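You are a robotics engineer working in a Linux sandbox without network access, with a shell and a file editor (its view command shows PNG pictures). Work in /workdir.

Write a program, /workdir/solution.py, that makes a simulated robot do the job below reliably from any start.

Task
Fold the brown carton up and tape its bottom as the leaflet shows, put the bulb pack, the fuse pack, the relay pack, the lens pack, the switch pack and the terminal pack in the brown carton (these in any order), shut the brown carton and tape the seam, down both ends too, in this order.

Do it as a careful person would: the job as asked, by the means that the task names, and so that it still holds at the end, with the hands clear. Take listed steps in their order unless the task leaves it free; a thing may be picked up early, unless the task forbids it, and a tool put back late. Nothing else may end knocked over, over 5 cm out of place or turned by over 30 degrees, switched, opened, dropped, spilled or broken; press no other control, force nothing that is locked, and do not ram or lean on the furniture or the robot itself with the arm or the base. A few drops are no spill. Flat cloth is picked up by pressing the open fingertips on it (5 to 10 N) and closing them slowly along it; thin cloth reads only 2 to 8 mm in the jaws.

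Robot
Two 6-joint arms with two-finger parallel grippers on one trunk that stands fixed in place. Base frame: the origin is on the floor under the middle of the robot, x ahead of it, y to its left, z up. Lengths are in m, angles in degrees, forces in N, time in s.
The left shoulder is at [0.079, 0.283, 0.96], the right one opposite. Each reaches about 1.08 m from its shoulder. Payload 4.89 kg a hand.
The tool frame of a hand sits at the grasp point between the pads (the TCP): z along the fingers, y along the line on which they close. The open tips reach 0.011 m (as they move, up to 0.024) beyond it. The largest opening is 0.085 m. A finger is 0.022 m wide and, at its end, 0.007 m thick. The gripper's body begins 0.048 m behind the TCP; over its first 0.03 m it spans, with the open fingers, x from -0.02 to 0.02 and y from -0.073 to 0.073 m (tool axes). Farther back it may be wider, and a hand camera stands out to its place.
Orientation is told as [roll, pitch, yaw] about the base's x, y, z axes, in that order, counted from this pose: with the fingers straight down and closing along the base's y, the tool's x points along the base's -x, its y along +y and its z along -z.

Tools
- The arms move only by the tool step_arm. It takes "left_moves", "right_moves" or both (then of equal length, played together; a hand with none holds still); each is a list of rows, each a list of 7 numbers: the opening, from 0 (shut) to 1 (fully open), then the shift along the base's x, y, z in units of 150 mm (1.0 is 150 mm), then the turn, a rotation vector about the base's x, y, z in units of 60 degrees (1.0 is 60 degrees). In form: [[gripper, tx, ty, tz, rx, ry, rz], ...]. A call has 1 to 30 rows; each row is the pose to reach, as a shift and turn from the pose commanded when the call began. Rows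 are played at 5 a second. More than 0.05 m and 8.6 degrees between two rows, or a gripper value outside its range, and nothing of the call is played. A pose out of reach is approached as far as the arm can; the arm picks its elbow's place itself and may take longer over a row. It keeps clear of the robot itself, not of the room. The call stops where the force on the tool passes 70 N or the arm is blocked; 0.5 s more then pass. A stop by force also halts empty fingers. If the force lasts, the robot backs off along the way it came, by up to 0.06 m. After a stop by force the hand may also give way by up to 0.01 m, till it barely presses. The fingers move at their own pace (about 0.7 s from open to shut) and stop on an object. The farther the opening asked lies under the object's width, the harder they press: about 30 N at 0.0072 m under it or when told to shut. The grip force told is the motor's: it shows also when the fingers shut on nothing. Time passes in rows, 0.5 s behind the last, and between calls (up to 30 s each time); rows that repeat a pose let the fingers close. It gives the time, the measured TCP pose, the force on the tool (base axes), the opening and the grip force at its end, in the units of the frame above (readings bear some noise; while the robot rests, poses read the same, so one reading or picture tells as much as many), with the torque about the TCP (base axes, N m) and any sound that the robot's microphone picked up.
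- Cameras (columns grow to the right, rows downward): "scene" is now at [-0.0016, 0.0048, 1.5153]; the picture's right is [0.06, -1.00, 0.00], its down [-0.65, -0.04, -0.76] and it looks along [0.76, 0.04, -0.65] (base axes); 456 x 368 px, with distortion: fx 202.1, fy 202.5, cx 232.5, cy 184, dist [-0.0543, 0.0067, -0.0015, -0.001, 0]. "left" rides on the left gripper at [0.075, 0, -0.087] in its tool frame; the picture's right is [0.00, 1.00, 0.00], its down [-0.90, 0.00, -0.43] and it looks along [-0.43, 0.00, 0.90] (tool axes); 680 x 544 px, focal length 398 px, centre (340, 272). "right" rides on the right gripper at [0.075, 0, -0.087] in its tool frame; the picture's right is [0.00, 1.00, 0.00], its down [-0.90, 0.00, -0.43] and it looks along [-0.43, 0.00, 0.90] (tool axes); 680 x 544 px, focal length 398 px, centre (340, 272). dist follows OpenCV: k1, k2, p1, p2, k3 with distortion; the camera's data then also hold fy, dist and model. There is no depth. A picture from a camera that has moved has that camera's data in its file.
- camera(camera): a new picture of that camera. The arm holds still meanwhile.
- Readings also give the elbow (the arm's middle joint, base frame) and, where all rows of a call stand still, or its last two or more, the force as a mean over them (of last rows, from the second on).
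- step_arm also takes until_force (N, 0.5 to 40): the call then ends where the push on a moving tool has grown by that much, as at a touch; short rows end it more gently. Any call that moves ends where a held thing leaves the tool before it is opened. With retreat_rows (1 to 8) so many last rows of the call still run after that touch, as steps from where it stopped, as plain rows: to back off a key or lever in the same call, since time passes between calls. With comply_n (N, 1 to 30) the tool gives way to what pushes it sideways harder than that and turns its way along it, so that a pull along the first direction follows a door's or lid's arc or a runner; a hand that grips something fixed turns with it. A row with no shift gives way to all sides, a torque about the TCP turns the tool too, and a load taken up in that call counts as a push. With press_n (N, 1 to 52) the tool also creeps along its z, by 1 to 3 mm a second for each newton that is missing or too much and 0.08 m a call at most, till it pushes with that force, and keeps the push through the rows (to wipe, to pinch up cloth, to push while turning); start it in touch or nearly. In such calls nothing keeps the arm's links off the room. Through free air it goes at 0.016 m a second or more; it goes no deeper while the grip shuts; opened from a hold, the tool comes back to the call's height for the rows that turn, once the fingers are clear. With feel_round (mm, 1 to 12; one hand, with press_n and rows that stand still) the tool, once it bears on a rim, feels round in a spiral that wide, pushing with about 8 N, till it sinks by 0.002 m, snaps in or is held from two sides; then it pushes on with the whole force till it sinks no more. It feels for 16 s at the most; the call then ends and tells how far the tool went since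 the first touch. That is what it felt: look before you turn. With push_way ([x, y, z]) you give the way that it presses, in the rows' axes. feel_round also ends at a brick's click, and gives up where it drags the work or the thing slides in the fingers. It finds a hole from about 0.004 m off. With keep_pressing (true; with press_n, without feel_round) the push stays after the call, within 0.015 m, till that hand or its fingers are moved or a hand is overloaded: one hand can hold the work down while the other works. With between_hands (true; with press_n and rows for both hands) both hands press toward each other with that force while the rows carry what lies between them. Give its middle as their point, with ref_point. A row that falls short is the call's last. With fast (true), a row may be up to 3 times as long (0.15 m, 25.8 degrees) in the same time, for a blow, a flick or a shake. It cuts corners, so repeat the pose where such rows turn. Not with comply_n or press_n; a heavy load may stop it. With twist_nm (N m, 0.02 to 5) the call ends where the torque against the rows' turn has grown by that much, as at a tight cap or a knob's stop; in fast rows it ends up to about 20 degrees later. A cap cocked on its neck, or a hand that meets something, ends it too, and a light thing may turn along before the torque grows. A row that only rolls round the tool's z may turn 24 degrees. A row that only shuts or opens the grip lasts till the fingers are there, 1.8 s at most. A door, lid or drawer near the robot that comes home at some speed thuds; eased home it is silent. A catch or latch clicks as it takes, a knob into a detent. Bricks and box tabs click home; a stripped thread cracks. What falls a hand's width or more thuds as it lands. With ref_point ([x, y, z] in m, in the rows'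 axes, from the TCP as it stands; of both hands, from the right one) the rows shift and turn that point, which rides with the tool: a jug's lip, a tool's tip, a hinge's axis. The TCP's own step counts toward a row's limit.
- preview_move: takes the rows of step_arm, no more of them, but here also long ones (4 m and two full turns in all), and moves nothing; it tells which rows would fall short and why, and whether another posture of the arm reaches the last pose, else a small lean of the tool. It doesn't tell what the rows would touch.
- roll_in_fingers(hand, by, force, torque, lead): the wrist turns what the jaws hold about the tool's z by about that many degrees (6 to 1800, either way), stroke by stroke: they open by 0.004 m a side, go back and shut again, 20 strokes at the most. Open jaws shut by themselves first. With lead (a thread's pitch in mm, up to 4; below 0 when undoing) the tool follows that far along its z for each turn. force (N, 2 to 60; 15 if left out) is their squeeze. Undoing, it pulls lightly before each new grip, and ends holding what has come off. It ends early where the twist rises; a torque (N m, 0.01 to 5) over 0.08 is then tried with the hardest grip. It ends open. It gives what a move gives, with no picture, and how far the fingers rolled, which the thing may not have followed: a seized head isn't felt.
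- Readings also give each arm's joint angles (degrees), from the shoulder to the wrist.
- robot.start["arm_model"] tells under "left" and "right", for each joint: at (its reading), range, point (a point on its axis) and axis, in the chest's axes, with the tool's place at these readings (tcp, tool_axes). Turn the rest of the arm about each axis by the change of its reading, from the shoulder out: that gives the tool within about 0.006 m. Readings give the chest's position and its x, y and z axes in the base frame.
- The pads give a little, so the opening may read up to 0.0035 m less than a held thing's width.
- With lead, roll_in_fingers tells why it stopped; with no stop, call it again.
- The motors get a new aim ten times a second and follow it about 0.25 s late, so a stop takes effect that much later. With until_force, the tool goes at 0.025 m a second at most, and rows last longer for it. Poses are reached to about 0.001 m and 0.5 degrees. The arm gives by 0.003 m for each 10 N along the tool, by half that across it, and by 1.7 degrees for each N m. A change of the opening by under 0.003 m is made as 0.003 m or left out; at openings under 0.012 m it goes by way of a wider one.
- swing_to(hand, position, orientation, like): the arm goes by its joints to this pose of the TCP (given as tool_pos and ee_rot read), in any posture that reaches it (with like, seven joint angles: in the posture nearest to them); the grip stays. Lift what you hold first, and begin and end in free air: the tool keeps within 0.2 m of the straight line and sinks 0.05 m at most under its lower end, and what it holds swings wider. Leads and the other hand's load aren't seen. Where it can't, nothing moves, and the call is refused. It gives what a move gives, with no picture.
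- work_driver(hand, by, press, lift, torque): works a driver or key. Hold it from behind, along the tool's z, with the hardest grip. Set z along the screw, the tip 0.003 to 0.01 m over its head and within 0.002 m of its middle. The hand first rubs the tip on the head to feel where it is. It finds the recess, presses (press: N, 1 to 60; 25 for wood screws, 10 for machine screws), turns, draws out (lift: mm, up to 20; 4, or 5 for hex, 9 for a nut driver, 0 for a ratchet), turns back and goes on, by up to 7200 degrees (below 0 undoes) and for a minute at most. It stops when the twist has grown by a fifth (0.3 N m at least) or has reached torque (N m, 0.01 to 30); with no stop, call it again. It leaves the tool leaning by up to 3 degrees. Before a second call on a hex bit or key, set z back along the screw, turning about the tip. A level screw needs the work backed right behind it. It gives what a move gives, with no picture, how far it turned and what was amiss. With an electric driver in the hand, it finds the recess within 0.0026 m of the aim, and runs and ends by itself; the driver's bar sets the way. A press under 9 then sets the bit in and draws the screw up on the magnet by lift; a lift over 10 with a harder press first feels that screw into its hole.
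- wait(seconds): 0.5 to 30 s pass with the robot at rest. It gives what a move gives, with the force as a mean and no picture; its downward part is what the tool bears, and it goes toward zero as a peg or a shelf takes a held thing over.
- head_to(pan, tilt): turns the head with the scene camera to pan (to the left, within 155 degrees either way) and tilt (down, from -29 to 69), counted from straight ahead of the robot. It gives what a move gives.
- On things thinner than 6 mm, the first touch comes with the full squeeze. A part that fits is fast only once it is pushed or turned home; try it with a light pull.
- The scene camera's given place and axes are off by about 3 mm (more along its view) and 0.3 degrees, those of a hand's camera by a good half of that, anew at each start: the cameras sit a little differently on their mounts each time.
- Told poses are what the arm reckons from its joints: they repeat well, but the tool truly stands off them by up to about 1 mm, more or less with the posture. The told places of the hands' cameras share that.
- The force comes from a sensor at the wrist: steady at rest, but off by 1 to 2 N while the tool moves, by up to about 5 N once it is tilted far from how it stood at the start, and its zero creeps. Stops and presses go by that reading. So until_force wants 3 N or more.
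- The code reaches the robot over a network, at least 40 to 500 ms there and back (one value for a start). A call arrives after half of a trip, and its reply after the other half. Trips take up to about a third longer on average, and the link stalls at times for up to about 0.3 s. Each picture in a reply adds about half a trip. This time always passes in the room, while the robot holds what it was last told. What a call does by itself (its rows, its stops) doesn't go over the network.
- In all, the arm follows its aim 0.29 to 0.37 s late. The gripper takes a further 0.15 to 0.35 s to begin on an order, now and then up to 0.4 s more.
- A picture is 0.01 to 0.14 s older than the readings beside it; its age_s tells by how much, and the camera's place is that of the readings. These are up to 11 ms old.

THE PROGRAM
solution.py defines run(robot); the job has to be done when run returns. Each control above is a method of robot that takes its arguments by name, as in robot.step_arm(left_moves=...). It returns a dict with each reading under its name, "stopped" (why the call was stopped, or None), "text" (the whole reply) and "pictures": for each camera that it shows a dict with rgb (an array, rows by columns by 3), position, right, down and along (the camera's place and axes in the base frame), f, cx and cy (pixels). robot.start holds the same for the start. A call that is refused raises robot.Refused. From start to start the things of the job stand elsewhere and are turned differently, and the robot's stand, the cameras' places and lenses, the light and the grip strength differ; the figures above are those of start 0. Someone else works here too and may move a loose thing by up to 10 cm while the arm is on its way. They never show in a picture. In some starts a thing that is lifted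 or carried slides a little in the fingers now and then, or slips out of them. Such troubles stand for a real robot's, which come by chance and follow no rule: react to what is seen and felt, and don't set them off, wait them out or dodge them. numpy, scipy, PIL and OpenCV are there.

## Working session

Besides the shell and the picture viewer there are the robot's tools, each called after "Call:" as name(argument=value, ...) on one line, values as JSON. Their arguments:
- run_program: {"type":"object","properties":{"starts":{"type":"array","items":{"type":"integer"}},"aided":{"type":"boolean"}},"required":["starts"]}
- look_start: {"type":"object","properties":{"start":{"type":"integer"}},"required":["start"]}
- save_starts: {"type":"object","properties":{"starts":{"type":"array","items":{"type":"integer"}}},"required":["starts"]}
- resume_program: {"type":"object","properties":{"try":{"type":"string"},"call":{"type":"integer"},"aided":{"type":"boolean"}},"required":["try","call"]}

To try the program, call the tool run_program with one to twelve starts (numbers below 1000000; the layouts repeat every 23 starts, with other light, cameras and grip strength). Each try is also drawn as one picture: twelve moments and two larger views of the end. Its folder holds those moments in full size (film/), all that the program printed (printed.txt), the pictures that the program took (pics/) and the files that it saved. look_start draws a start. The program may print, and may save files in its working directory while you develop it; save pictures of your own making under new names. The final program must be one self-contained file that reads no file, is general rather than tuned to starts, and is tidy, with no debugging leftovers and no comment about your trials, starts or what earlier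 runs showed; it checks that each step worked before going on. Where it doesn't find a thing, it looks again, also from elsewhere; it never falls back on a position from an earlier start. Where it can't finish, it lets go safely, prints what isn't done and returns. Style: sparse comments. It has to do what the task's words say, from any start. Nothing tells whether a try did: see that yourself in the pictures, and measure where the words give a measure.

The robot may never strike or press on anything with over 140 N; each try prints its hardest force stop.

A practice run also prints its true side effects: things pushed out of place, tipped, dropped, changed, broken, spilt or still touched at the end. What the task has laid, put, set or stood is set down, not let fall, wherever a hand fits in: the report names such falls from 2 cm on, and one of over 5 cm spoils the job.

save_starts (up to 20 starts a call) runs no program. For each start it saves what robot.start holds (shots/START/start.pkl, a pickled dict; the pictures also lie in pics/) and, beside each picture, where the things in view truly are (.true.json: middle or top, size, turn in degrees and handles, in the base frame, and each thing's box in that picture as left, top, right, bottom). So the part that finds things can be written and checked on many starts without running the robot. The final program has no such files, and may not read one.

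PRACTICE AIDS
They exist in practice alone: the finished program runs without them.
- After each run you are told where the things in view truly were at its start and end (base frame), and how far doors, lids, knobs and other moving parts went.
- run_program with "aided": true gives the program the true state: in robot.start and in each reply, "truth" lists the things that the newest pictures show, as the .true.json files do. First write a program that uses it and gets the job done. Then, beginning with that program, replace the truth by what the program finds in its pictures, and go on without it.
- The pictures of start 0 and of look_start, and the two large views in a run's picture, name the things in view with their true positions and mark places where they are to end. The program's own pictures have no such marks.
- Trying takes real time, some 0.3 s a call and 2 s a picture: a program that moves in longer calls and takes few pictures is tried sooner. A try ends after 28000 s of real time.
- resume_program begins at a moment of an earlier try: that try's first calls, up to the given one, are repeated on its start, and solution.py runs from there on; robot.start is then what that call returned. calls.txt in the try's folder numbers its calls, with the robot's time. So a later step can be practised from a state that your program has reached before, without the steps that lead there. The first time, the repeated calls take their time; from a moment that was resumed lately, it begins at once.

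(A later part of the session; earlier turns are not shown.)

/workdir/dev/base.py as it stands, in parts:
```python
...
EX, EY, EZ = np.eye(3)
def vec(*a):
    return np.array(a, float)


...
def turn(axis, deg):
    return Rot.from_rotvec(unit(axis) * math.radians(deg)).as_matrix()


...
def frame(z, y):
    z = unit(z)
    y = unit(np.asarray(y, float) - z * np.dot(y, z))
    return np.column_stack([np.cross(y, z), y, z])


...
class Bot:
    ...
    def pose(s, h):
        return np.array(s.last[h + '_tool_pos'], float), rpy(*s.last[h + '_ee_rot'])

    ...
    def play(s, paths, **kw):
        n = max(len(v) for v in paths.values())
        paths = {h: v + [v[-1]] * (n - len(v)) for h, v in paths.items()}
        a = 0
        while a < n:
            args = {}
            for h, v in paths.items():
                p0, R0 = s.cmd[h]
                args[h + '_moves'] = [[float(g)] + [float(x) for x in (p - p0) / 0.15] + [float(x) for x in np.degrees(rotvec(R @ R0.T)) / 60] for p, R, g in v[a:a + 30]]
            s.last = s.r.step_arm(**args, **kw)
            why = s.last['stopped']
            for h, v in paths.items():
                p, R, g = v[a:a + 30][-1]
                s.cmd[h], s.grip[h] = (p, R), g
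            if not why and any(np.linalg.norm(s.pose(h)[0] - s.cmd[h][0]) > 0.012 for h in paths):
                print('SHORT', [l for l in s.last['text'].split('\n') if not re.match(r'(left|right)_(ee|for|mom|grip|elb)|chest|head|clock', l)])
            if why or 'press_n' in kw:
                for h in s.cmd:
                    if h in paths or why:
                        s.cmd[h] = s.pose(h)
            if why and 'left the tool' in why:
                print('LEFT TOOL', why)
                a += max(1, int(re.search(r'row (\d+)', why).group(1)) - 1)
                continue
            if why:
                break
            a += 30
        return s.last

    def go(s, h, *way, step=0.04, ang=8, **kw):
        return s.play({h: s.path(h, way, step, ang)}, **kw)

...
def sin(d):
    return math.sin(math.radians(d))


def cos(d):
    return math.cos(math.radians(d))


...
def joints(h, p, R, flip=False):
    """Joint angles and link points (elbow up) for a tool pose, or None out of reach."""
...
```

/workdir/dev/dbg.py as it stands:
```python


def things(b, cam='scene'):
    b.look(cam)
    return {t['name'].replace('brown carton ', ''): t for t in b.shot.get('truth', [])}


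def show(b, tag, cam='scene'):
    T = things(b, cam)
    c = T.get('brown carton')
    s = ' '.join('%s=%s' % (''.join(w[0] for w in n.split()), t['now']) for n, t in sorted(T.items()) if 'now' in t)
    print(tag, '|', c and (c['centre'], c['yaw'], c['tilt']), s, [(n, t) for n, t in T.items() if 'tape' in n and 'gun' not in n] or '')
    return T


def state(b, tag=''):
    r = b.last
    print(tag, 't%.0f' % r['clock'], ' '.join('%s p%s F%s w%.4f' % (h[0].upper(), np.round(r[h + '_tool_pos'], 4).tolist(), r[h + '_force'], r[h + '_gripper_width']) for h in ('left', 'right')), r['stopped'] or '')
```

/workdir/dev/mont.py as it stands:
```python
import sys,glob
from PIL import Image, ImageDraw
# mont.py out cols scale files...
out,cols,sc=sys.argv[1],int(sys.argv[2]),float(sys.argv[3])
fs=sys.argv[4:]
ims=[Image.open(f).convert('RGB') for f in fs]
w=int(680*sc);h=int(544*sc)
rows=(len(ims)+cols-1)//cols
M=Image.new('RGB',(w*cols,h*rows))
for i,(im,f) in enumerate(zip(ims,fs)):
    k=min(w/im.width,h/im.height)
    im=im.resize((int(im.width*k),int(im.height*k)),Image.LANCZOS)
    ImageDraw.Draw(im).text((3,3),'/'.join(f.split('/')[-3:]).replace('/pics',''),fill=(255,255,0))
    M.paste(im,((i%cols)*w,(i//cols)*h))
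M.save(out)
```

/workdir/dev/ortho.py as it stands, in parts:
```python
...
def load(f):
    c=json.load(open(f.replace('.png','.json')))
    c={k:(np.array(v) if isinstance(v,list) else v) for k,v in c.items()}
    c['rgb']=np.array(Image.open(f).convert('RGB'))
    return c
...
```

View /workdir/runs/003_start0/pics/008_right.png

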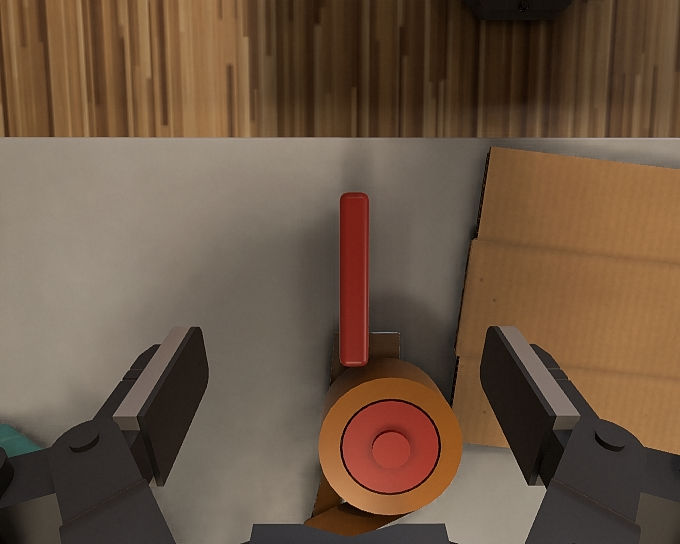

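View /workdir/pics/leaf.png

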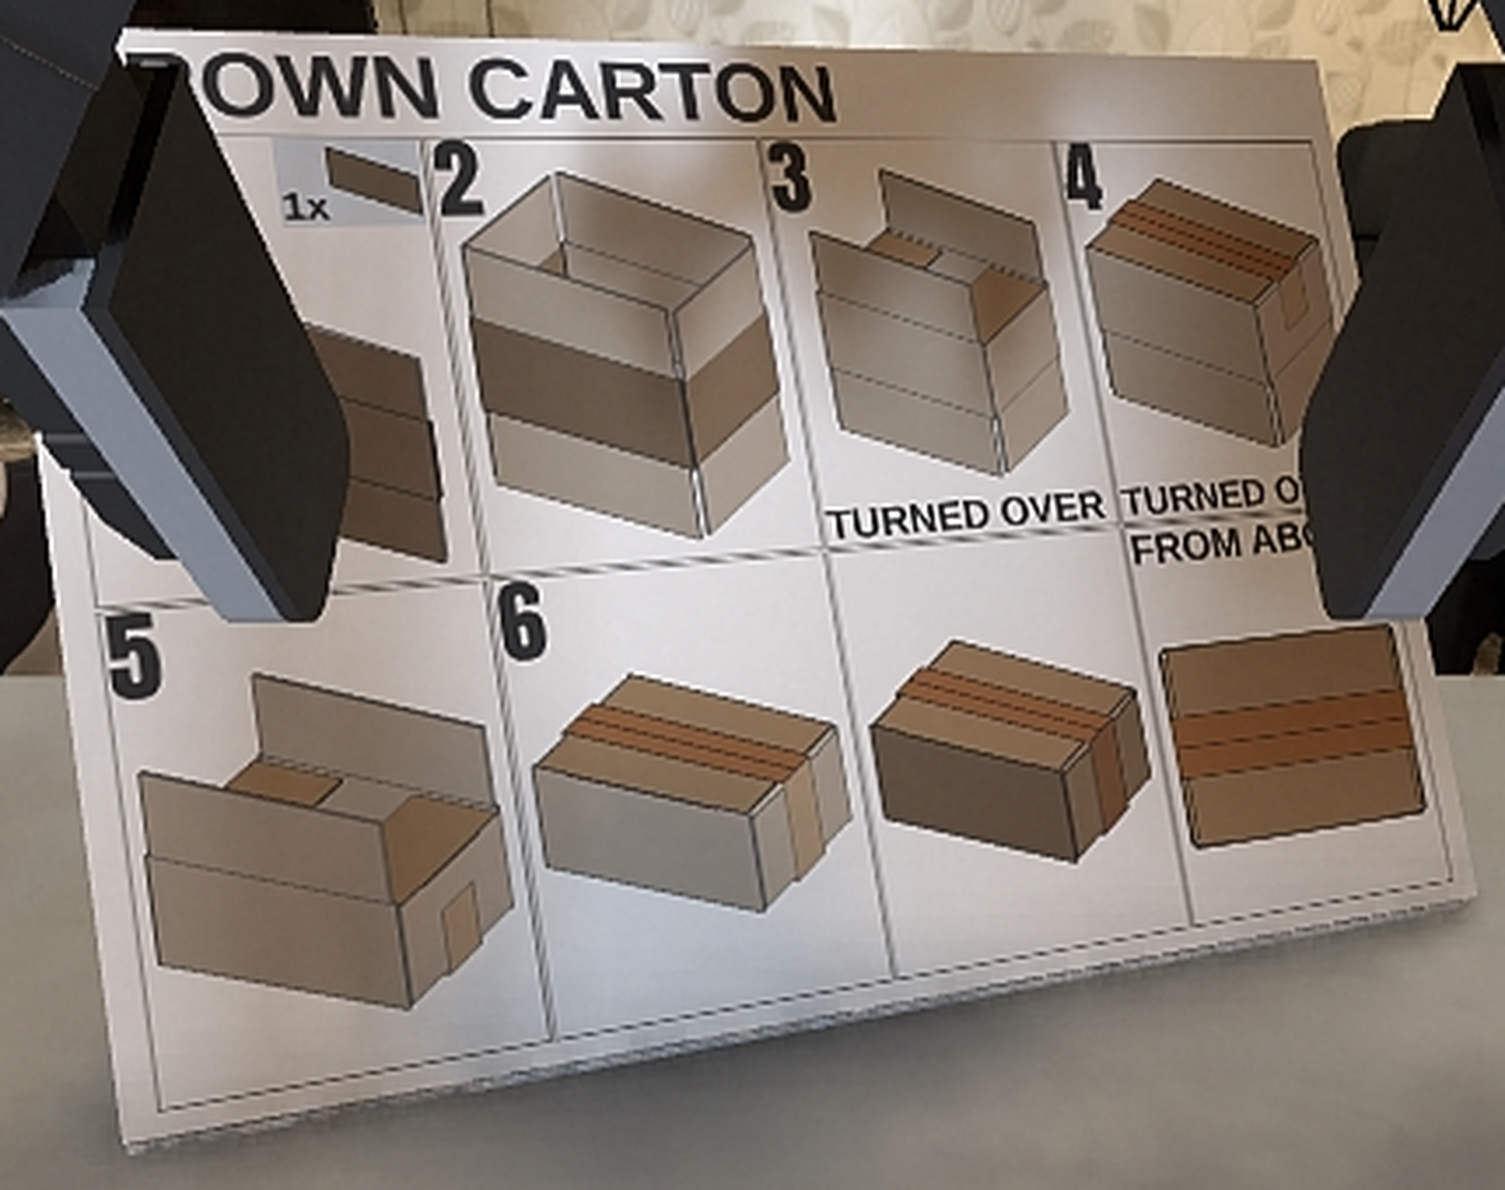

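```bash
cd /workdir; grep -o "{'name': '[a-z ]*tape[^}]*}" runs/003_start0/printed.txt | head; python3 - <<'E'
import json,glob
for s in range(20):
    seen={}
    for f in glob.glob('shots/%d/pics/*.true.json'%s):
        for t in json.load(open(f))['things']:
            seen[t['name']]=t
    g=[t for n,t in seen.items() if 'tape' in n]
    print(s,[{k:v for k,v in t.items() if k not in('box','foot_top_z','tilt','size')} for t in g], seen['brown carton']['centre'][:2] if 'brown carton' in seen else None, seen['green packing tray']['centre'][:2] if 'green packing tray' in seen else None)
E
```

```text
{'name': 'red tape gun', 'centre': [0.883, -0.422, 0.749], 'size': [0.307, 0.125, 0.058], 'yaw': 0.0, 'tilt': 0, 'foot_top_z': [0.72, 0.778], 'handles': [[0.789, -0.44, 0.749]]}
0 [] [0.843, -0.094] [0.877, 0.177]
1 [] [0.765, -0.181] None
2 [] [0.855, -0.265] None
3 [] None [0.804, 0.115]
4 [{'name': 'red tape gun', 'centre': [0.889, -0.527, 0.749], 'yaw': 8.0, 'handles': [[0.799, -0.557, 0.749]]}] None None
5 [] [0.771, -0.18] [0.751, 0.105]
6 [] [0.851, -0.299] [0.879, 0.01]
7 [] [0.85, -0.121] None
8 [] [0.812, -0.126] [0.75, 0.143]
9 [] [0.842, -0.146] None
10 [] [0.811, -0.139] [0.77, 0.164]
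11 [] [0.718, -0.211] [0.712, 0.103]
12 [] [0.713, -0.254] None
13 [] [0.768, -0.079] [0.827, 0.232]
14 [] [0.865, -0.181] None
15 [] [0.766, -0.128] [0.787, 0.121]
16 [] [0.868, -0.229] [0.877, 0.041]
17 [] None [0.893, 0.065]
18 [] None [0.808, 0.112]
19 [] [0.824, -0.176] [0.826, 0.073]
```

```bash
cd /workdir/dev; python3 - <<'E'
import re
s=open('base.py').read()
s=s.replace("""            if not why and any(np.linalg.norm(s.pose(h)[0] - s.cmd[h][0]) > 0.012 for h in paths):
                print('SHORT', [l for l in s.last['text'].split('\\n') if not re.match(r'(left|right)_(ee|for|mom|grip|elb)|chest|head|clock', l)])
""","""            for h in paths:
                if h + ' hand out of reach' in s.last['text']:
                    print('SHORT', [l for l in s.last['text'].split('\\n') if 'out of reach' in l])
                    s.cmd[h] = s.pose(h)
""")
open('base.py','w').write(s)
E
cat >> dbg.py <<'E'


def extra(b):
    return [l for l in b.last['text'].split('\n') if not re.match(r'(left|right)_(ee|for|mom|grip|elb|tool|joint)|chest|head|clock|(left|right) joints allow', l)]


def fm(b, h, tag=''):
    r = b.last
    print(tag, 't%.0f' % r['clock'], h[0], np.round(r[h + '_tool_pos'], 4).tolist(), 'F', r[h + '_force'], 'M', r[h + '_moment'], 'w%.4f' % r[h + '_gripper_width'], extra(b) or '')
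E
cat > e11.py <<'E'

ROLLER = vec(0.2345, -0.032, 0)


def gun_grip(phi, X=0.045, Z=0.004):
    return vec(X, 0, Z), frame(vec(sin(phi), 0, -cos(phi)), EY)


def gun_axes(beta):
    X = vec(sin(beta), 0, -cos(beta)); Z = -EY
    return np.column_stack([X, np.cross(Z, X), Z])


def at_roller(p, G, grip):
    return p + G @ (grip[0] - ROLLER), G @ grip[1]


def run(robot):
    b = Bot(robot)
    o = vec(0.789, -0.44, 0.749)
    grip = gun_grip(35)
    p, R = o + grip[0], grip[1]
    b.go('right', (p - R[:, 2] * 0.12, R, 0.6), (p, R, 0.6)); fm(b, 'right', 'at')
    b.go('right', (None, None, 0), (None,), (None,)); fm(b, 'right', 'grip')
    b.go('right', (p + EZ * 0.01,), step=0.005); fm(b, 'right', 'lift')
    b.go('right', (p + EZ * 0.2,)); fm(b, 'right', 'lift')
    T = things(b, 'right'); print(T.get('red tape gun'))
    RL = frame(vec(0, -cos(35), -sin(35)), EX)
    print(RL)
    b.go('left', (vec(0.83, 0.1, 0.95), RL, 1), (vec(0.83, -0.02, 0.83), RL, 1)); fm(b, 'left', 'watch')
    G = gun_axes(20)
    b.go('right', at_roller(vec(0.9, -0.25, 0.9), G, grip), at_roller(vec(0.9, -0.25, 0.76), G, grip)); fm(b, 'right', 'above')
    T = things(b, 'left'); print(T.get('red tape gun'))
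    b.go('right', at_roller(vec(0.9, -0.25, 0.735), G, grip), until_force=6, step=0.005); fm(b, 'right', 'touch')
    T = things(b, 'left'); print([t for n, t in T.items() if 'tape' in n], T['brown carton'])
    z = (b.cmd['right'][0] - G @ (grip[0] - ROLLER))[2]
    print('roller z', z)
    for x in (0.89, 0.87, 0.84, 0.80):
        b.go('right', at_roller(vec(x, -0.25, z - 0.002), G, grip), step=0.005); fm(b, 'right', 'x%.2f' % x)
        T = things(b, 'left'); print([t for n, t in T.items() if 'tape' in n], T['brown carton'])
E
python3 - <<'E'
exec(open('base.py').read()); exec(open('e11.py').read())
grip=gun_grip(35)
print(joints('right',vec(0.789,-0.44,0.749)+grip[0],grip[1])[0].round())
for be in (-45,0,20,45,90):
    r=joints('right',*at_roller(vec(0.85,-0.25,0.75),gun_axes(be),grip)); print(be, r and r[0].round())
RL = frame(vec(0, -cos(35), -sin(35)), EX); print(RL.round(2), joints('left',vec(0.83,-0.02,0.83),RL)[0].round())
E
```

```text
[-14.  51.  97. 182.  82. -12.]
-45 None
0 [-12.  53.  53.  90.  37.  70.]
20 [-14.  39.  84. 124.  33.  66.]
45 [-17.  37. 109. 168.  26.  62.]
90 [-21.  75. 101. 265.  14.  90.]
[[ 0.    1.    0.  ]
 [ 0.57  0.   -0.82]
 [-0.82  0.   -0.57]] [  8.  61.  63. 135.  36. -76.]
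```

```bash
cd /workdir/dev; cat > mk <<'E'
#!/bin/bash
cd /workdir/dev; cat base.py dbg.py "$@" > ../solution.py; python3 -m py_compile ../solution.py && rm -rf ../__pycache__
E
chmod +x mk; ./mk e11.py
```

```text
(no output)
```

Call:
run_program(starts=[0], aided=true)

```text
start 0: the program ran to its end; ended at 27 s after 18 calls; force stops 0; side effects: post gun is still touched; picture: runs/013_start0/film.png
truly, at the start (base frame, m): brown carton middle [0.843, -0.094, 0.722], turned -97.0 degrees; bulb pack middle [0.807, 0.234, 0.742], turned -99.0 degrees; brown carton inside top [0.802, -0.089, 0.798], turned -97.0 degrees; fuse pack middle [0.79, 0.15, 0.742], turned -104.0 degrees; relay pack middle [0.885, 0.219, 0.742], turned -100.0 degrees; lens pack middle [0.869, 0.135, 0.742], turned -97.0 degrees; switch pack middle [0.964, 0.204, 0.742], turned -103.0 degrees; terminal pack middle [0.947, 0.12, 0.742], turned -101.0 degrees; brown carton back bottom flap middle [0.74, -0.232, 0.731], turned to 0.0 degrees (shut 90.0, open 0.0); brown carton right bottom flap middle [0.74, -0.263, 0.724], turned to -0.0 degrees (shut 90.0, open 0.0); brown carton front bottom flap middle [0.758, -0.083, 0.722], turned to 0.0 degrees (shut 90.0, open 0.0); brown carton left bottom flap middle [0.765, -0.054, 0.728], turned to 0.0 degrees (shut 90.0, open 0.0); brown carton back wall middle [0.826, -0.242, 0.731], turned to 178.0 degrees (shut 90.0, open 0.0); green packing tray middle [0.877, 0.177, 0.726], turned -101.0 degrees; brown carton left wall middle [0.847, -0.064, 0.728], turned to 2.0 degrees (shut 90.0, open 0.0); brown carton back top flap middle [0.911, -0.253, 0.731], turned to 0.0 degrees (shut 90.0, open 0.0)
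truly, at the end (base frame, m): brown carton middle [0.843, -0.094, 0.725], turned -97.0 degrees; bulb pack middle [0.807, 0.234, 0.742], turned -99.0 degrees; brown carton inside top [0.801, -0.091, 0.802], turned -97.0 degrees; fuse pack middle [0.79, 0.15, 0.742], turned -104.0 degrees; relay pack middle [0.885, 0.219, 0.742], turned -100.0 degrees; lens pack middle [0.869, 0.135, 0.742], turned -97.0 degrees; switch pack middle [0.964, 0.204, 0.742], turned -103.0 degrees; terminal pack middle [0.947, 0.12, 0.742], turned -101.0 degrees; red tape gun middle [0.799, -0.244, 0.894], turned 29.0 degrees; brown carton left wall middle [0.847, -0.064, 0.733], turned to 2.0 degrees (shut 90.0, open 0.0); brown carton left bottom flap middle [0.765, -0.054, 0.733], turned to 0.0 degrees (shut 90.0, open 0.0); brown carton front bottom flap middle [0.758, -0.084, 0.725], turned to 0.0 degrees (shut 90.0, open 0.0); brown carton left top flap middle [0.929, -0.074, 0.733], turned to 0.0 degrees (shut 90.0, open 0.0); brown carton front top flap middle [0.929, -0.104, 0.725], turned to 0.0 degrees (shut 90.0, open 0.0); brown carton back bottom flap middle [0.74, -0.233, 0.729], turned to 0.0 degrees (shut 90.0, open 0.0); brown carton back wall middle [0.826, -0.243, 0.729], turned to 178.0 degrees (shut 90.0, open 0.0)
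truly, parts that move: brown carton back bottom flap turns from 90 (shut) to 0 (open) degrees: 0 at the start, 0 to 0 on the way, 0 at the end; brown carton right bottom flap turns from 90 (shut) to 0 (open) degrees: -0 at the start, -0 to -0 on the way, -0 at the end; brown carton front bottom flap turns from 90 (shut) to 0 (open) degrees: 0 at the start, 0 to 0 on the way, 0 at the end; brown carton left bottom flap turns from 90 (shut) to 0 (open) degrees: 0 at the start, 0 to 0 on the way, 0 at the end; brown carton back wall turns from 90 (shut) to 0 (open) degrees: 178 at the start, 178 to 178 on the way, 178 at the end; brown carton left wall turns from 90 (shut) to 0 (open) degrees: 2 at the start, 2 to 2 on the way, 2 at the end; brown carton back top flap turns from 90 (shut) to 0 (open) degrees: 0 at the start, 0 to 0.4 on the way, 0.4 at the end; brown carton front top flap turns from 90 (shut) to 0 (open) degrees: 0 at the start, 0 to 0 on the way, 0 at the end
0.5, -6.3] M [0.2, 0.07, -0.05] w0.0221 
{'name': 'red tape gun', 'centre': [0.899, -0.244, 0.906], 'size': [0.307, 0.125, 0.058], 'yaw': 29.0, 'tilt': 100, 'foot_top_z': [0.738, 1.074], 'handles': [[0.851, -0.261, 0.986]]}
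touch t19 r [0.8657, -0.2536, 0.9366] F [-1.0, -0.8, -3.5] M [0.24, -0.06, -0.09] w0.0221 ["stopped in row 5 (right hand): the force on the tool changed by as much as was asked; the commanded pose now lies on the row's line, as far along as the tool got"]
[{'name': 'red tape gun', 'centre': [0.9, -0.243, 0.894], 'size': [0.307, 0.125, 0.058], 'yaw': 29.0, 'tilt': 100, 'foot_top_z': [0.726, 1.062], 'handles': [[0.852, -0.26, 0.974]]}] {'name': 'brown carton', 'centre': [0.843, -0.094, 0.725], 'size': [0.21, 0.096, 0.004], 'yaw': -97.0, 'tilt': 2, 'foot_top_z': [0.72, 0.731]}
roller z 0.7475836037746489
x0.89 t21 r [0.8548, -0.2549, 0.9363] F [0.3, -0.6, 0.2] M [0.31, -0.3, -0.03] w0.0221 
[{'name': 'red tape gun', 'centre': [0.889, -0.244, 0.894], 'size': [0.307, 0.125, 0.058], 'yaw': 29.0, 'tilt': 100, 'foot_top_z': [0.726, 1.062], 'handles': [[0.841, -0.261, 0.974]]}] {'name': 'brown carton', 'centre': [0.843, -0.094, 0.725], 'size': [0.21, 0.096, 0.004], 'yaw': -97.0, 'tilt': 2, 'foot_top_z': [0.72, 0.731]}
x0.87 t22 r [0.8349, -0.2549, 0.9364] F [0.1, -1.0, 0.7] M [0.38, -0.33, -0.05] w0.0221 
[{'name': 'red tape gun', 'centre': [0.869, -0.244, 0.894], 'size': [0.307, 0.125, 0.058], 'yaw': 29.0, 'tilt': 100, 'foot_top_z': [0.726, 1.062], 'handles': [[0.821, -0.262, 0.974]]}] {'name': 'brown carton', 'centre': [0.843, -0.094, 0.725], 'size': [0.21, 0.096, 0.004], 'yaw': -97.0, 'tilt': 2, 'foot_top_z': [0.72, 0.731]}
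x0.84 t25 r [0.8052, -0.2546, 0.9362] F [0.3, -1.0, 0.2] M [0.35, -0.37, -0.04] w0.0221 
[{'name': 'red tape gun', 'centre': [0.839, -0.244, 0.894], 'size': [0.307, 0.125, 0.058], 'yaw': 29.0, 'tilt': 100, 'foot_top_z': [0.726, 1.062], 'handles': [[0.791, -0.261, 0.974]]}] {'name': 'brown carton', 'centre': [0.843, -0.094, 0.725], 'size': [0.21, 0.096, 0.004], 'yaw': -97.0, 'tilt': 2, 'foot_top_z': [0.72, 0.731]}
x0.80 t27 r [0.7649, -0.2554, 0.9358] F [0.1, -0.9, 1.0] M [0.43, -0.38, -0.06] w0.0221 
[{'name': 'red tape gun', 'centre': [0.799, -0.244, 0.894], 'size': [0.307, 0.125, 0.058], 'yaw': 29.0, 'tilt': 100, 'foot_top_z': [0.726, 1.062], 'handles': [[0.751, -0.262, 0.974]]}] {'name': 'brown carton', 'centre': [0.843, -0.094, 0.725], 'size': [0.21, 0.096, 0.004], 'yaw': -97.0, 'tilt': 2, 'foot_top_z': [0.72, 0.731]}
```

```bash
cd /workdir; head -9 runs/013_start0/printed.txt | cut -c1-250; ls runs/013_start0/pics/*left.png; python3 dev/mont.py pics/m.png 2 1 $(ls runs/013_start0/pics/*left.png | sed -n '2p;3p;5p;7p')
```

```text
at t3 r [0.8335, -0.4403, 0.7525] F [-1.3, 0.1, -2.9] M [-0.04, -0.43, 0.0] w0.0512 
grip t5 r [0.8333, -0.4403, 0.7526] F [-1.5, -0.4, -3.1] M [0.01, -0.49, 0.0] w0.0221 ['left_mean force: [-0.33, -0.17, -0.24]', 'right_mean force: [-1.54, -0.25, -2.88]']
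lift t6 r [0.8339, -0.4403, 0.7629] F [-1.3, -0.3, -6.9] M [-0.08, -0.12, 0.04] w0.0221 
lift t8 r [0.8338, -0.4403, 0.9524] F [-1.0, -0.1, -7.2] M [-0.1, -0.08, 0.01] w0.0221 
{'name': 'red tape gun', 'centre': [0.885, -0.423, 0.941], 'size': [0.307, 0.125, 0.058], 'yaw': 0.0, 'tilt': 11, 'foot_top_z': [0.883, 0.999], 'handles': [[0.793, -0.44, 0.959]]}
[[ 0.          1.          0.        ]
 [ 0.57357644  0.         -0.81915204]
 [-0.81915204  0.         -0.57357644]]
watch t13 l [0.8299, -0.0203, 0.8296] F [1.4, 0.2, -0.1] M [0.0, 0.06, -0.16] w0.0851 
runs/013_start0/pics/000_left.png
runs/013_start0/pics/010_left.png
runs/013_start0/pics/013_left.png
runs/013_start0/pics/015_left.png
runs/013_start0/pics/017_left.png
runs/013_start0/pics/020_left.png
runs/013_start0/pics/022_left.png
```

View /workdir/pics/m.png

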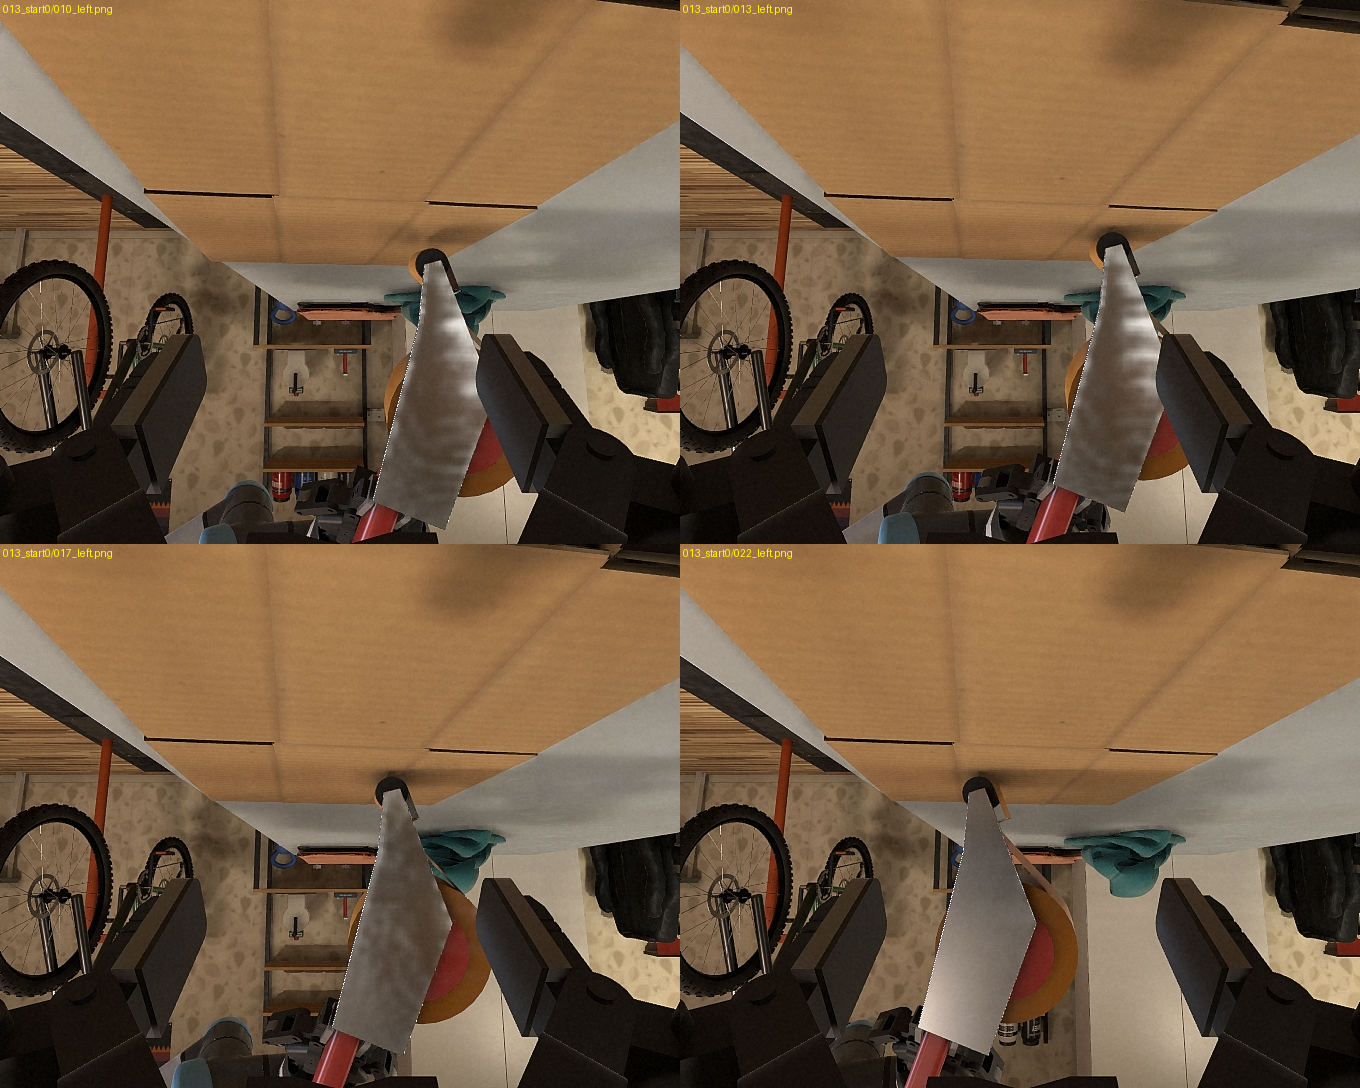

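```bash
cd /workdir/dev; cat ../runs/013_start0/calls.txt | head -8; python3 - <<'E'
s=open('e11.py').read()
head=s[:s.index('def run')]
open('gun.py','w').write(head)
E
cat > e12.py <<'E'

def run(robot):
    b = Bot(robot)
    b.grip['right'] = 0
    grip = gun_grip(45.5, 0.0413, 0.0013)
    RL = frame(vec(0, -cos(35), -sin(35)), EX)
    b.go('left', (vec(0.83, 0.1, 0.95), RL, 1), (vec(0.83, -0.02, 0.83), RL, 1))
    def rep(tag):
        fm(b, 'right', tag)
        T = things(b, 'left'); print('    ', [(n, t['centre'], t.get('yaw'), t.get('tilt')) for n, t in T.items() if 'tape' in n or n == 'brown carton'])
    G = gun_axes(10)
    y = -0.17
    b.go('right', at_roller(vec(0.87, y, 0.9), G, grip), at_roller(vec(0.87, y, 0.76), G, grip)); rep('above')
    b.go('right', at_roller(vec(0.87, y, 0.73), G, grip), until_force=6, step=0.005); rep('touch')
    z = (b.cmd['right'][0] - G @ (grip[0] - ROLLER))[2]
    print('roller z', z)
    b.go('right', at_roller(vec(0.87, y, z - 0.005), G, grip), (None,), (None,), (None,), step=0.005); rep('press')
    for x in (0.86, 0.83, 0.79):
        b.go('right', at_roller(vec(x, y, z - 0.005), G, grip), step=0.005); rep('x%.2f' % x)
    b.go('right', at_roller(vec(0.78, y, z + 0.03), G, grip), step=0.005); rep('up')
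E
./mk gun.py e12.py
```

```text
1 3.1 s step_arm
2 5.1 s step_arm
3 6.3 s step_arm
4 8.1 s step_arm
5 8.2 s camera
6 12.8 s step_arm
7 17.2 s step_arm
8 17.3 s camera
```

Call:
resume_program(try="013_start0", call=5, aided=true)

```text
start 0: the program ran to its end; ended at 31 s after 15 calls; force stops 0; side effects: post gun is still touched; picture: runs/014_start0/film.png
truly, at the start (base frame, m): brown carton middle [0.843, -0.094, 0.722], turned -97.0 degrees; bulb pack middle [0.807, 0.234, 0.742], turned -99.0 degrees; brown carton inside top [0.802, -0.089, 0.798], turned -97.0 degrees; fuse pack middle [0.79, 0.15, 0.742], turned -104.0 degrees; relay pack middle [0.885, 0.219, 0.742], turned -100.0 degrees; lens pack middle [0.869, 0.135, 0.742], turned -97.0 degrees; switch pack middle [0.964, 0.204, 0.742], turned -103.0 degrees; terminal pack middle [0.947, 0.12, 0.742], turned -101.0 degrees; brown carton back bottom flap middle [0.74, -0.232, 0.731], turned to 0.0 degrees (shut 90.0, open 0.0); brown carton right bottom flap middle [0.74, -0.263, 0.724], turned to -0.0 degrees (shut 90.0, open 0.0); brown carton front bottom flap middle [0.758, -0.083, 0.722], turned to 0.0 degrees (shut 90.0, open 0.0); brown carton left bottom flap middle [0.765, -0.054, 0.728], turned to 0.0 degrees (shut 90.0, open 0.0); brown carton back wall middle [0.826, -0.242, 0.731], turned to 178.0 degrees (shut 90.0, open 0.0); green packing tray middle [0.877, 0.177, 0.726], turned -101.0 degrees; brown carton left wall middle [0.847, -0.064, 0.728], turned to 2.0 degrees (shut 90.0, open 0.0); brown carton back top flap middle [0.911, -0.253, 0.731], turned to 0.0 degrees (shut 90.0, open 0.0)
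truly, at the end (base frame, m): bulb pack middle [0.807, 0.234, 0.742], turned -99.0 degrees; brown carton inside top [0.801, -0.089, 0.798], turned -97.0 degrees; fuse pack middle [0.79, 0.15, 0.742], turned -104.0 degrees; relay pack middle [0.885, 0.219, 0.742], turned -100.0 degrees; lens pack middle [0.869, 0.135, 0.742], turned -97.0 degrees; switch pack middle [0.964, 0.204, 0.742], turned -103.0 degrees; terminal pack middle [0.947, 0.12, 0.742], turned -101.0 degrees; red tape gun middle [0.804, -0.17, 0.923], turned 0.0 degrees; brown carton left wall middle [0.847, -0.064, 0.728], turned to 2.0 degrees (shut 90.0, open 0.0); brown carton left bottom flap middle [0.765, -0.054, 0.728], turned to 0.0 degrees (shut 90.0, open 0.0); brown carton front bottom flap middle [0.758, -0.083, 0.722], turned to 0.0 degrees (shut 90.0, open 0.0); brown carton left top flap middle [0.929, -0.073, 0.728], turned to 0.0 degrees (shut 90.0, open 0.0); green packing tray middle [0.877, 0.177, 0.726], turned -101.0 degrees; brown carton back wall middle [0.826, -0.242, 0.731], turned to 178.0 degrees (shut 90.0, open 0.0); brown carton back bottom flap middle [0.74, -0.232, 0.731], turned to 0.0 degrees (shut 90.0, open 0.0); brown carton back top flap middle [0.911, -0.253, 0.731], turned to 0.0 degrees (shut 90.0, open 0.0)
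truly, parts that move: brown carton back bottom flap turns from 90 (shut) to 0 (open) degrees: 0 at the start, 0 to 0 on the way, 0 at the end; brown carton right bottom flap turns from 90 (shut) to 0 (open) degrees: -0 at the start, -0 to -0 on the way, -0 at the end; brown carton front bottom flap turns from 90 (shut) to 0 (open) degrees: 0 at the start, 0 to 0 on the way, 0 at the end; brown carton left bottom flap turns from 90 (shut) to 0 (open) degrees: 0 at the start, 0 to 0 on the way, 0 at the end; brown carton back wall turns from 90 (shut) to 0 (open) degrees: 178 at the start, 178 to 178 on the way, 178 at the end; brown carton left wall turns from 90 (shut) to 0 (open) degrees: 2 at the start, 2 to 2 on the way, 2 at the end; brown carton back top flap turns from 90 (shut) to 0 (open) degrees: 0 at the start, 0 to 0 on the way, 0 at the end; brown carton front top flap turns from 90 (shut) to 0 (open) degrees: 0 at the start, 0 to 0 on the way, 0 at the end
above t18 r [0.868, -0.1707, 0.9566] F [-0.7, -0.5, -5.9] M [0.22, 0.03, -0.01] w0.0221 
     [('red tape gun', [0.895, -0.17, 0.907], 1.0, 90)]
touch t20 r [0.8679, -0.1707, 0.9417] F [-0.4, -0.2, -3.5] M [0.21, 0.03, -0.02] w0.0221 ["stopped in row 5 (right hand): the force on the tool changed by as much as was asked; the commanded pose now lies on the row's line, as far along as the tool got"]
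     [('red tape gun', [0.894, -0.169, 0.893], 0.0, 90)]
roller z 0.7458784004326997
press t22 r [0.8681, -0.172, 0.9417] F [-1.2, 0.4, 5.2] M [0.21, 0.18, -0.04] w0.0221 ['left_mean force: [1.57, 0.58, -0.19]', 'right_mean force: [-1.16, 0.51, 4.86]']
     [('red tape gun', [0.894, -0.171, 0.893], 1.0, 90)]
x0.86 t23 r [0.8587, -0.1725, 0.9416] F [0.7, 0.3, 4.2] M [0.09, -0.2, -0.01] w0.0221 
     [('red tape gun', [0.885, -0.171, 0.893], 0.0, 90)]
x0.83 t25 r [0.829, -0.1725, 0.9417] F [0.8, 0.3, 3.8] M [0.17, -0.2, -0.02] w0.0221 
     [('red tape gun', [0.856, -0.171, 0.893], 0.0, 90)]
x0.79 t28 r [0.7893, -0.1722, 0.9415] F [0.5, -0.2, 3.9] M [0.23, -0.18, -0.04] w0.0221 
     [('red tape gun', [0.816, -0.171, 0.893], 0.0, 90)]
up t30 r [0.7782, -0.1713, 0.9721] F [-0.3, -0.4, -6.3] M [0.28, 0.07, -0.01] w0.0221 
     [('red tape gun', [0.804, -0.17, 0.923], 0.0, 90)]
```

```bash
cd /workdir; python3 - <<'E'
import glob
from PIL import Image
fs=sorted(glob.glob('runs/014_start0/pics/*left.png')); print(fs)
M=Image.new('RGB',(1360,800))
for i,f in enumerate([fs[-5],fs[-3],fs[-2],fs[-1]]):
    im=Image.open(f).rotate(180).crop((170,160,510,360)).resize((680,400),Image.LANCZOS)
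    M.paste(im,((i%2)*680,(i//2)*400))
M.save('pics/m.png')
E
```

```text
['runs/014_start0/pics/010_left.png', 'runs/014_start0/pics/013_left.png', 'runs/014_start0/pics/015_left.png', 'runs/014_start0/pics/017_left.png', 'runs/014_start0/pics/020_left.png', 'runs/014_start0/pics/022_left.png', 'runs/014_start0/pics/025_left.png']
```

View /workdir/pics/m.png

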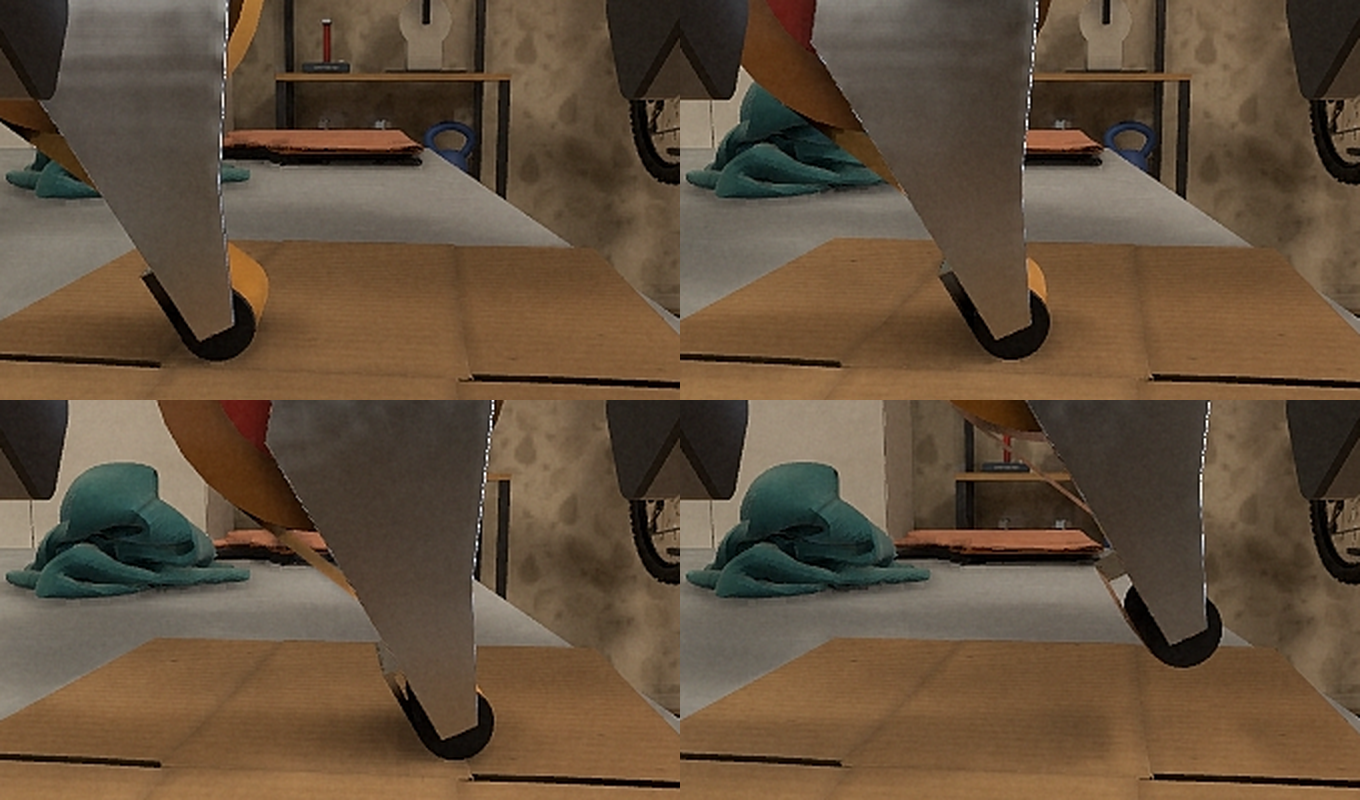

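```bash
cd /workdir/dev; cat > e13.py <<'E'

def run(robot):
    b = Bot(robot)
    b.grip['right'] = 0
    grip = gun_grip(45.5, 0.0413, 0.0013)
    RL = frame(vec(0, -cos(45), -sin(45)), EX)
    b.go('left', (vec(0.83, 0.15, 0.95), RL, 1), (vec(0.85, 0.06, 0.84), RL, 1))
    def rep(tag):
        fm(b, 'right', tag)
        T = things(b, 'left'); print('    ', [(n, t['centre'], t.get('yaw'), t.get('tilt')) for n, t in T.items() if 'tape' in n or n == 'brown carton'])
    Y = turn(EZ, -7)
    P = lambda A, z: vec(0.847, -0.064, z) - Y @ EX * A
    G = Y @ gun_axes(10)
    b.go('right', at_roller(P(-0.01, 0.9), G, grip), at_roller(P(-0.01, 0.76), G, grip)); rep('above')
    b.go('right', at_roller(P(-0.01, 0.73), G, grip), until_force=6, step=0.005); rep('touch')
    z = (b.cmd['right'][0] - G @ (grip[0] - ROLLER))[2]
    print('roller z', z)
    b.go('right', at_roller(P(-0.01, z - 0.005), G, grip), (None,), (None,), (None,), step=0.005); rep('press')
    for A in (0.0, 0.02, 0.04, 0.06, 0.09):
        b.go('right', at_roller(P(A, z - 0.005), G, grip), step=0.005); rep('A%.2f' % A)
    b.go('right', at_roller(P(0.1, z + 0.03), G, grip), step=0.005); rep('up')
E
./mk gun.py e13.py
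```

```text
(no output)
```

Call:
resume_program(try="013_start0", call=5, aided=true)

```text
start 0: the program ran to its end; ended at 33 s after 19 calls; force stops 0; side effects: post gun is still touched; picture: runs/015_start0/film.png
truly, at the start (base frame, m): brown carton middle [0.843, -0.094, 0.722], turned -97.0 degrees; bulb pack middle [0.807, 0.234, 0.742], turned -99.0 degrees; brown carton inside top [0.802, -0.089, 0.798], turned -97.0 degrees; fuse pack middle [0.79, 0.15, 0.742], turned -104.0 degrees; relay pack middle [0.885, 0.219, 0.742], turned -100.0 degrees; lens pack middle [0.869, 0.135, 0.742], turned -97.0 degrees; switch pack middle [0.964, 0.204, 0.742], turned -103.0 degrees; terminal pack middle [0.947, 0.12, 0.742], turned -101.0 degrees; brown carton back bottom flap middle [0.74, -0.232, 0.731], turned to 0.0 degrees (shut 90.0, open 0.0); brown carton right bottom flap middle [0.74, -0.263, 0.724], turned to -0.0 degrees (shut 90.0, open 0.0); brown carton front bottom flap middle [0.758, -0.083, 0.722], turned to 0.0 degrees (shut 90.0, open 0.0); brown carton left bottom flap middle [0.765, -0.054, 0.728], turned to 0.0 degrees (shut 90.0, open 0.0); brown carton back wall middle [0.826, -0.242, 0.731], turned to 178.0 degrees (shut 90.0, open 0.0); green packing tray middle [0.877, 0.177, 0.726], turned -101.0 degrees; brown carton left wall middle [0.847, -0.064, 0.728], turned to 2.0 degrees (shut 90.0, open 0.0); brown carton back top flap middle [0.911, -0.253, 0.731], turned to 0.0 degrees (shut 90.0, open 0.0)
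truly, at the end (base frame, m): brown carton middle [0.843, -0.094, 0.722], turned -97.0 degrees; bulb pack middle [0.807, 0.234, 0.742], turned -99.0 degrees; brown carton inside top [0.801, -0.089, 0.799], turned -97.0 degrees; fuse pack middle [0.79, 0.15, 0.742], turned -104.0 degrees; relay pack middle [0.885, 0.219, 0.742], turned -100.0 degrees; lens pack middle [0.869, 0.135, 0.742], turned -97.0 degrees; switch pack middle [0.964, 0.204, 0.742], turned -103.0 degrees; terminal pack middle [0.947, 0.12, 0.742], turned -101.0 degrees; red tape gun middle [0.771, -0.056, 0.92], turned -8.0 degrees; brown carton left wall middle [0.847, -0.064, 0.728], turned to 2.0 degrees (shut 90.0, open 0.0); green packing tray middle [0.877, 0.177, 0.726], turned -101.0 degrees; brown carton left bottom flap middle [0.765, -0.054, 0.728], turned to 0.4 degrees (shut 90.0, open 0.0); brown carton left top flap middle [0.929, -0.073, 0.728], turned to 0.0 degrees (shut 90.0, open 0.0); brown carton front bottom flap middle [0.758, -0.083, 0.722], turned to -0.0 degrees (shut 90.0, open 0.0); brown carton front top flap middle [0.929, -0.104, 0.722], turned to 0.0 degrees (shut 90.0, open 0.0); brown carton back bottom flap middle [0.74, -0.232, 0.731], turned to 0.0 degrees (shut 90.0, open 0.0)
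truly, parts that move: brown carton back bottom flap turns from 90 (shut) to 0 (open) degrees: 0 at the start, 0 to 0 on the way, 0 at the end; brown carton right bottom flap turns from 90 (shut) to 0 (open) degrees: -0 at the start, -0 to -0 on the way, -0 at the end; brown carton front bottom flap turns from 90 (shut) to 0 (open) degrees: 0 at the start, 0 to 0 on the way, -0 at the end; brown carton left bottom flap turns from 90 (shut) to 0 (open) degrees: 0 at the start, 0 to 0.5 on the way, 0.4 at the end; brown carton back wall turns from 90 (shut) to 0 (open) degrees: 178 at the start, 178 to 178 on the way, 178 at the end; brown carton left wall turns from 90 (shut) to 0 (open) degrees: 2 at the start, 2 to 2 on the way, 2 at the end; brown carton back top flap turns from 90 (shut) to 0 (open) degrees: 0 at the start, 0 to 0 on the way, 0 at the end; brown carton front top flap turns from 90 (shut) to 0 (open) degrees: 0 at the start, 0 to 0 on the way, 0 at the end
above t17 r [0.8548, -0.0658, 0.956] F [-1.3, 0.0, -6.3] M [0.2, -0.06, -0.1] w0.0221 
     [('brown carton', [0.843, -0.094, 0.722], -97.0, 0), ('red tape gun', [0.881, -0.068, 0.907], -5.0, 90)]
touch t19 r [0.8551, -0.0657, 0.9396] F [-0.6, -0.2, -4.9] M [0.28, -0.05, -0.04] w0.0221 ["stopped in row 6 (right hand): the force on the tool changed by as much as was asked; the commanded pose now lies on the row's line, as far along as the tool got"]
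     [('brown carton', [0.843, -0.094, 0.722], -97.0, 0), ('red tape gun', [0.881, -0.068, 0.891], -6.0, 90)]
roller z 0.7437784004326997
press t21 r [0.8543, -0.0666, 0.9397] F [-1.1, 1.1, 4.4] M [0.28, 0.03, -0.07] w0.0221 ['left_mean force: [1.29, 0.25, -0.54]', 'right_mean force: [-0.88, 0.74, 3.84]']
     [('brown carton', [0.843, -0.094, 0.722], -97.0, 0), ('red tape gun', [0.881, -0.068, 0.891], -5.0, 90)]
A0.00 t22 r [0.8451, -0.0662, 0.9396] F [-0.1, 0.1, 3.1] M [0.15, -0.31, -0.08] w0.0221 
     [('brown carton', [0.843, -0.094, 0.722], -97.0, 0), ('red tape gun', [0.872, -0.068, 0.891], -6.0, 90)]
A0.02 t24 r [0.8257, -0.0636, 0.9395] F [0.7, 0.0, 3.3] M [0.18, -0.28, -0.02] w0.0221 
     [('brown carton', [0.843, -0.094, 0.722], -97.0, 0), ('red tape gun', [0.853, -0.066, 0.891], -6.0, 90)]
A0.04 t26 r [0.8053, -0.0611, 0.9394] F [0.4, -0.1, 4.0] M [0.17, -0.32, -0.05] w0.0221 
     [('brown carton', [0.843, -0.094, 0.722], -97.0, 0), ('red tape gun', [0.832, -0.063, 0.891], -7.0, 90)]
A0.06 t28 r [0.7853, -0.0587, 0.9392] F [0.4, 0.3, 4.0] M [0.13, -0.21, -0.05] w0.0221 
     [('brown carton', [0.843, -0.094, 0.722], -97.0, 0), ('red tape gun', [0.812, -0.061, 0.891], -7.0, 90)]
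A0.09 t30 r [0.756, -0.055, 0.9389] F [0.3, 0.1, 4.2] M [0.13, -0.24, -0.03] w0.0221 
     [('brown carton', [0.843, -0.094, 0.722], -97.0, 0), ('red tape gun', [0.783, -0.057, 0.891], -8.0, 90)]
up t32 r [0.7452, -0.0537, 0.969] F [-1.0, -0.1, -6.9] M [0.27, -0.06, -0.09] w0.0221 
     [('brown carton', [0.843, -0.094, 0.722], -97.0, 0), ('red tape gun', [0.771, -0.056, 0.92], -8.0, 90)]
```

```bash
cd /workdir; python3 - <<'E'
import glob
from PIL import Image
fs=sorted(glob.glob('runs/015_start0/pics/*left.png')); print(fs)
M=Image.new('RGB',(1360,800))
for i,f in enumerate([fs[-7],fs[-4],fs[-2],fs[-1]]):
    im=Image.open(f).rotate(180).crop((70,100,610,420)).resize((680,400),Image.LANCZOS)
    M.paste(im,((i%2)*680,(i//2)*400))
M.save('pics/m.png')
E
```

```text
['runs/015_start0/pics/010_left.png', 'runs/015_start0/pics/013_left.png', 'runs/015_start0/pics/015_left.png', 'runs/015_start0/pics/017_left.png', 'runs/015_start0/pics/020_left.png', 'runs/015_start0/pics/022_left.png', 'runs/015_start0/pics/024_left.png', 'runs/015_start0/pics/027_left.png', 'runs/015_start0/pics/029_left.png']
```

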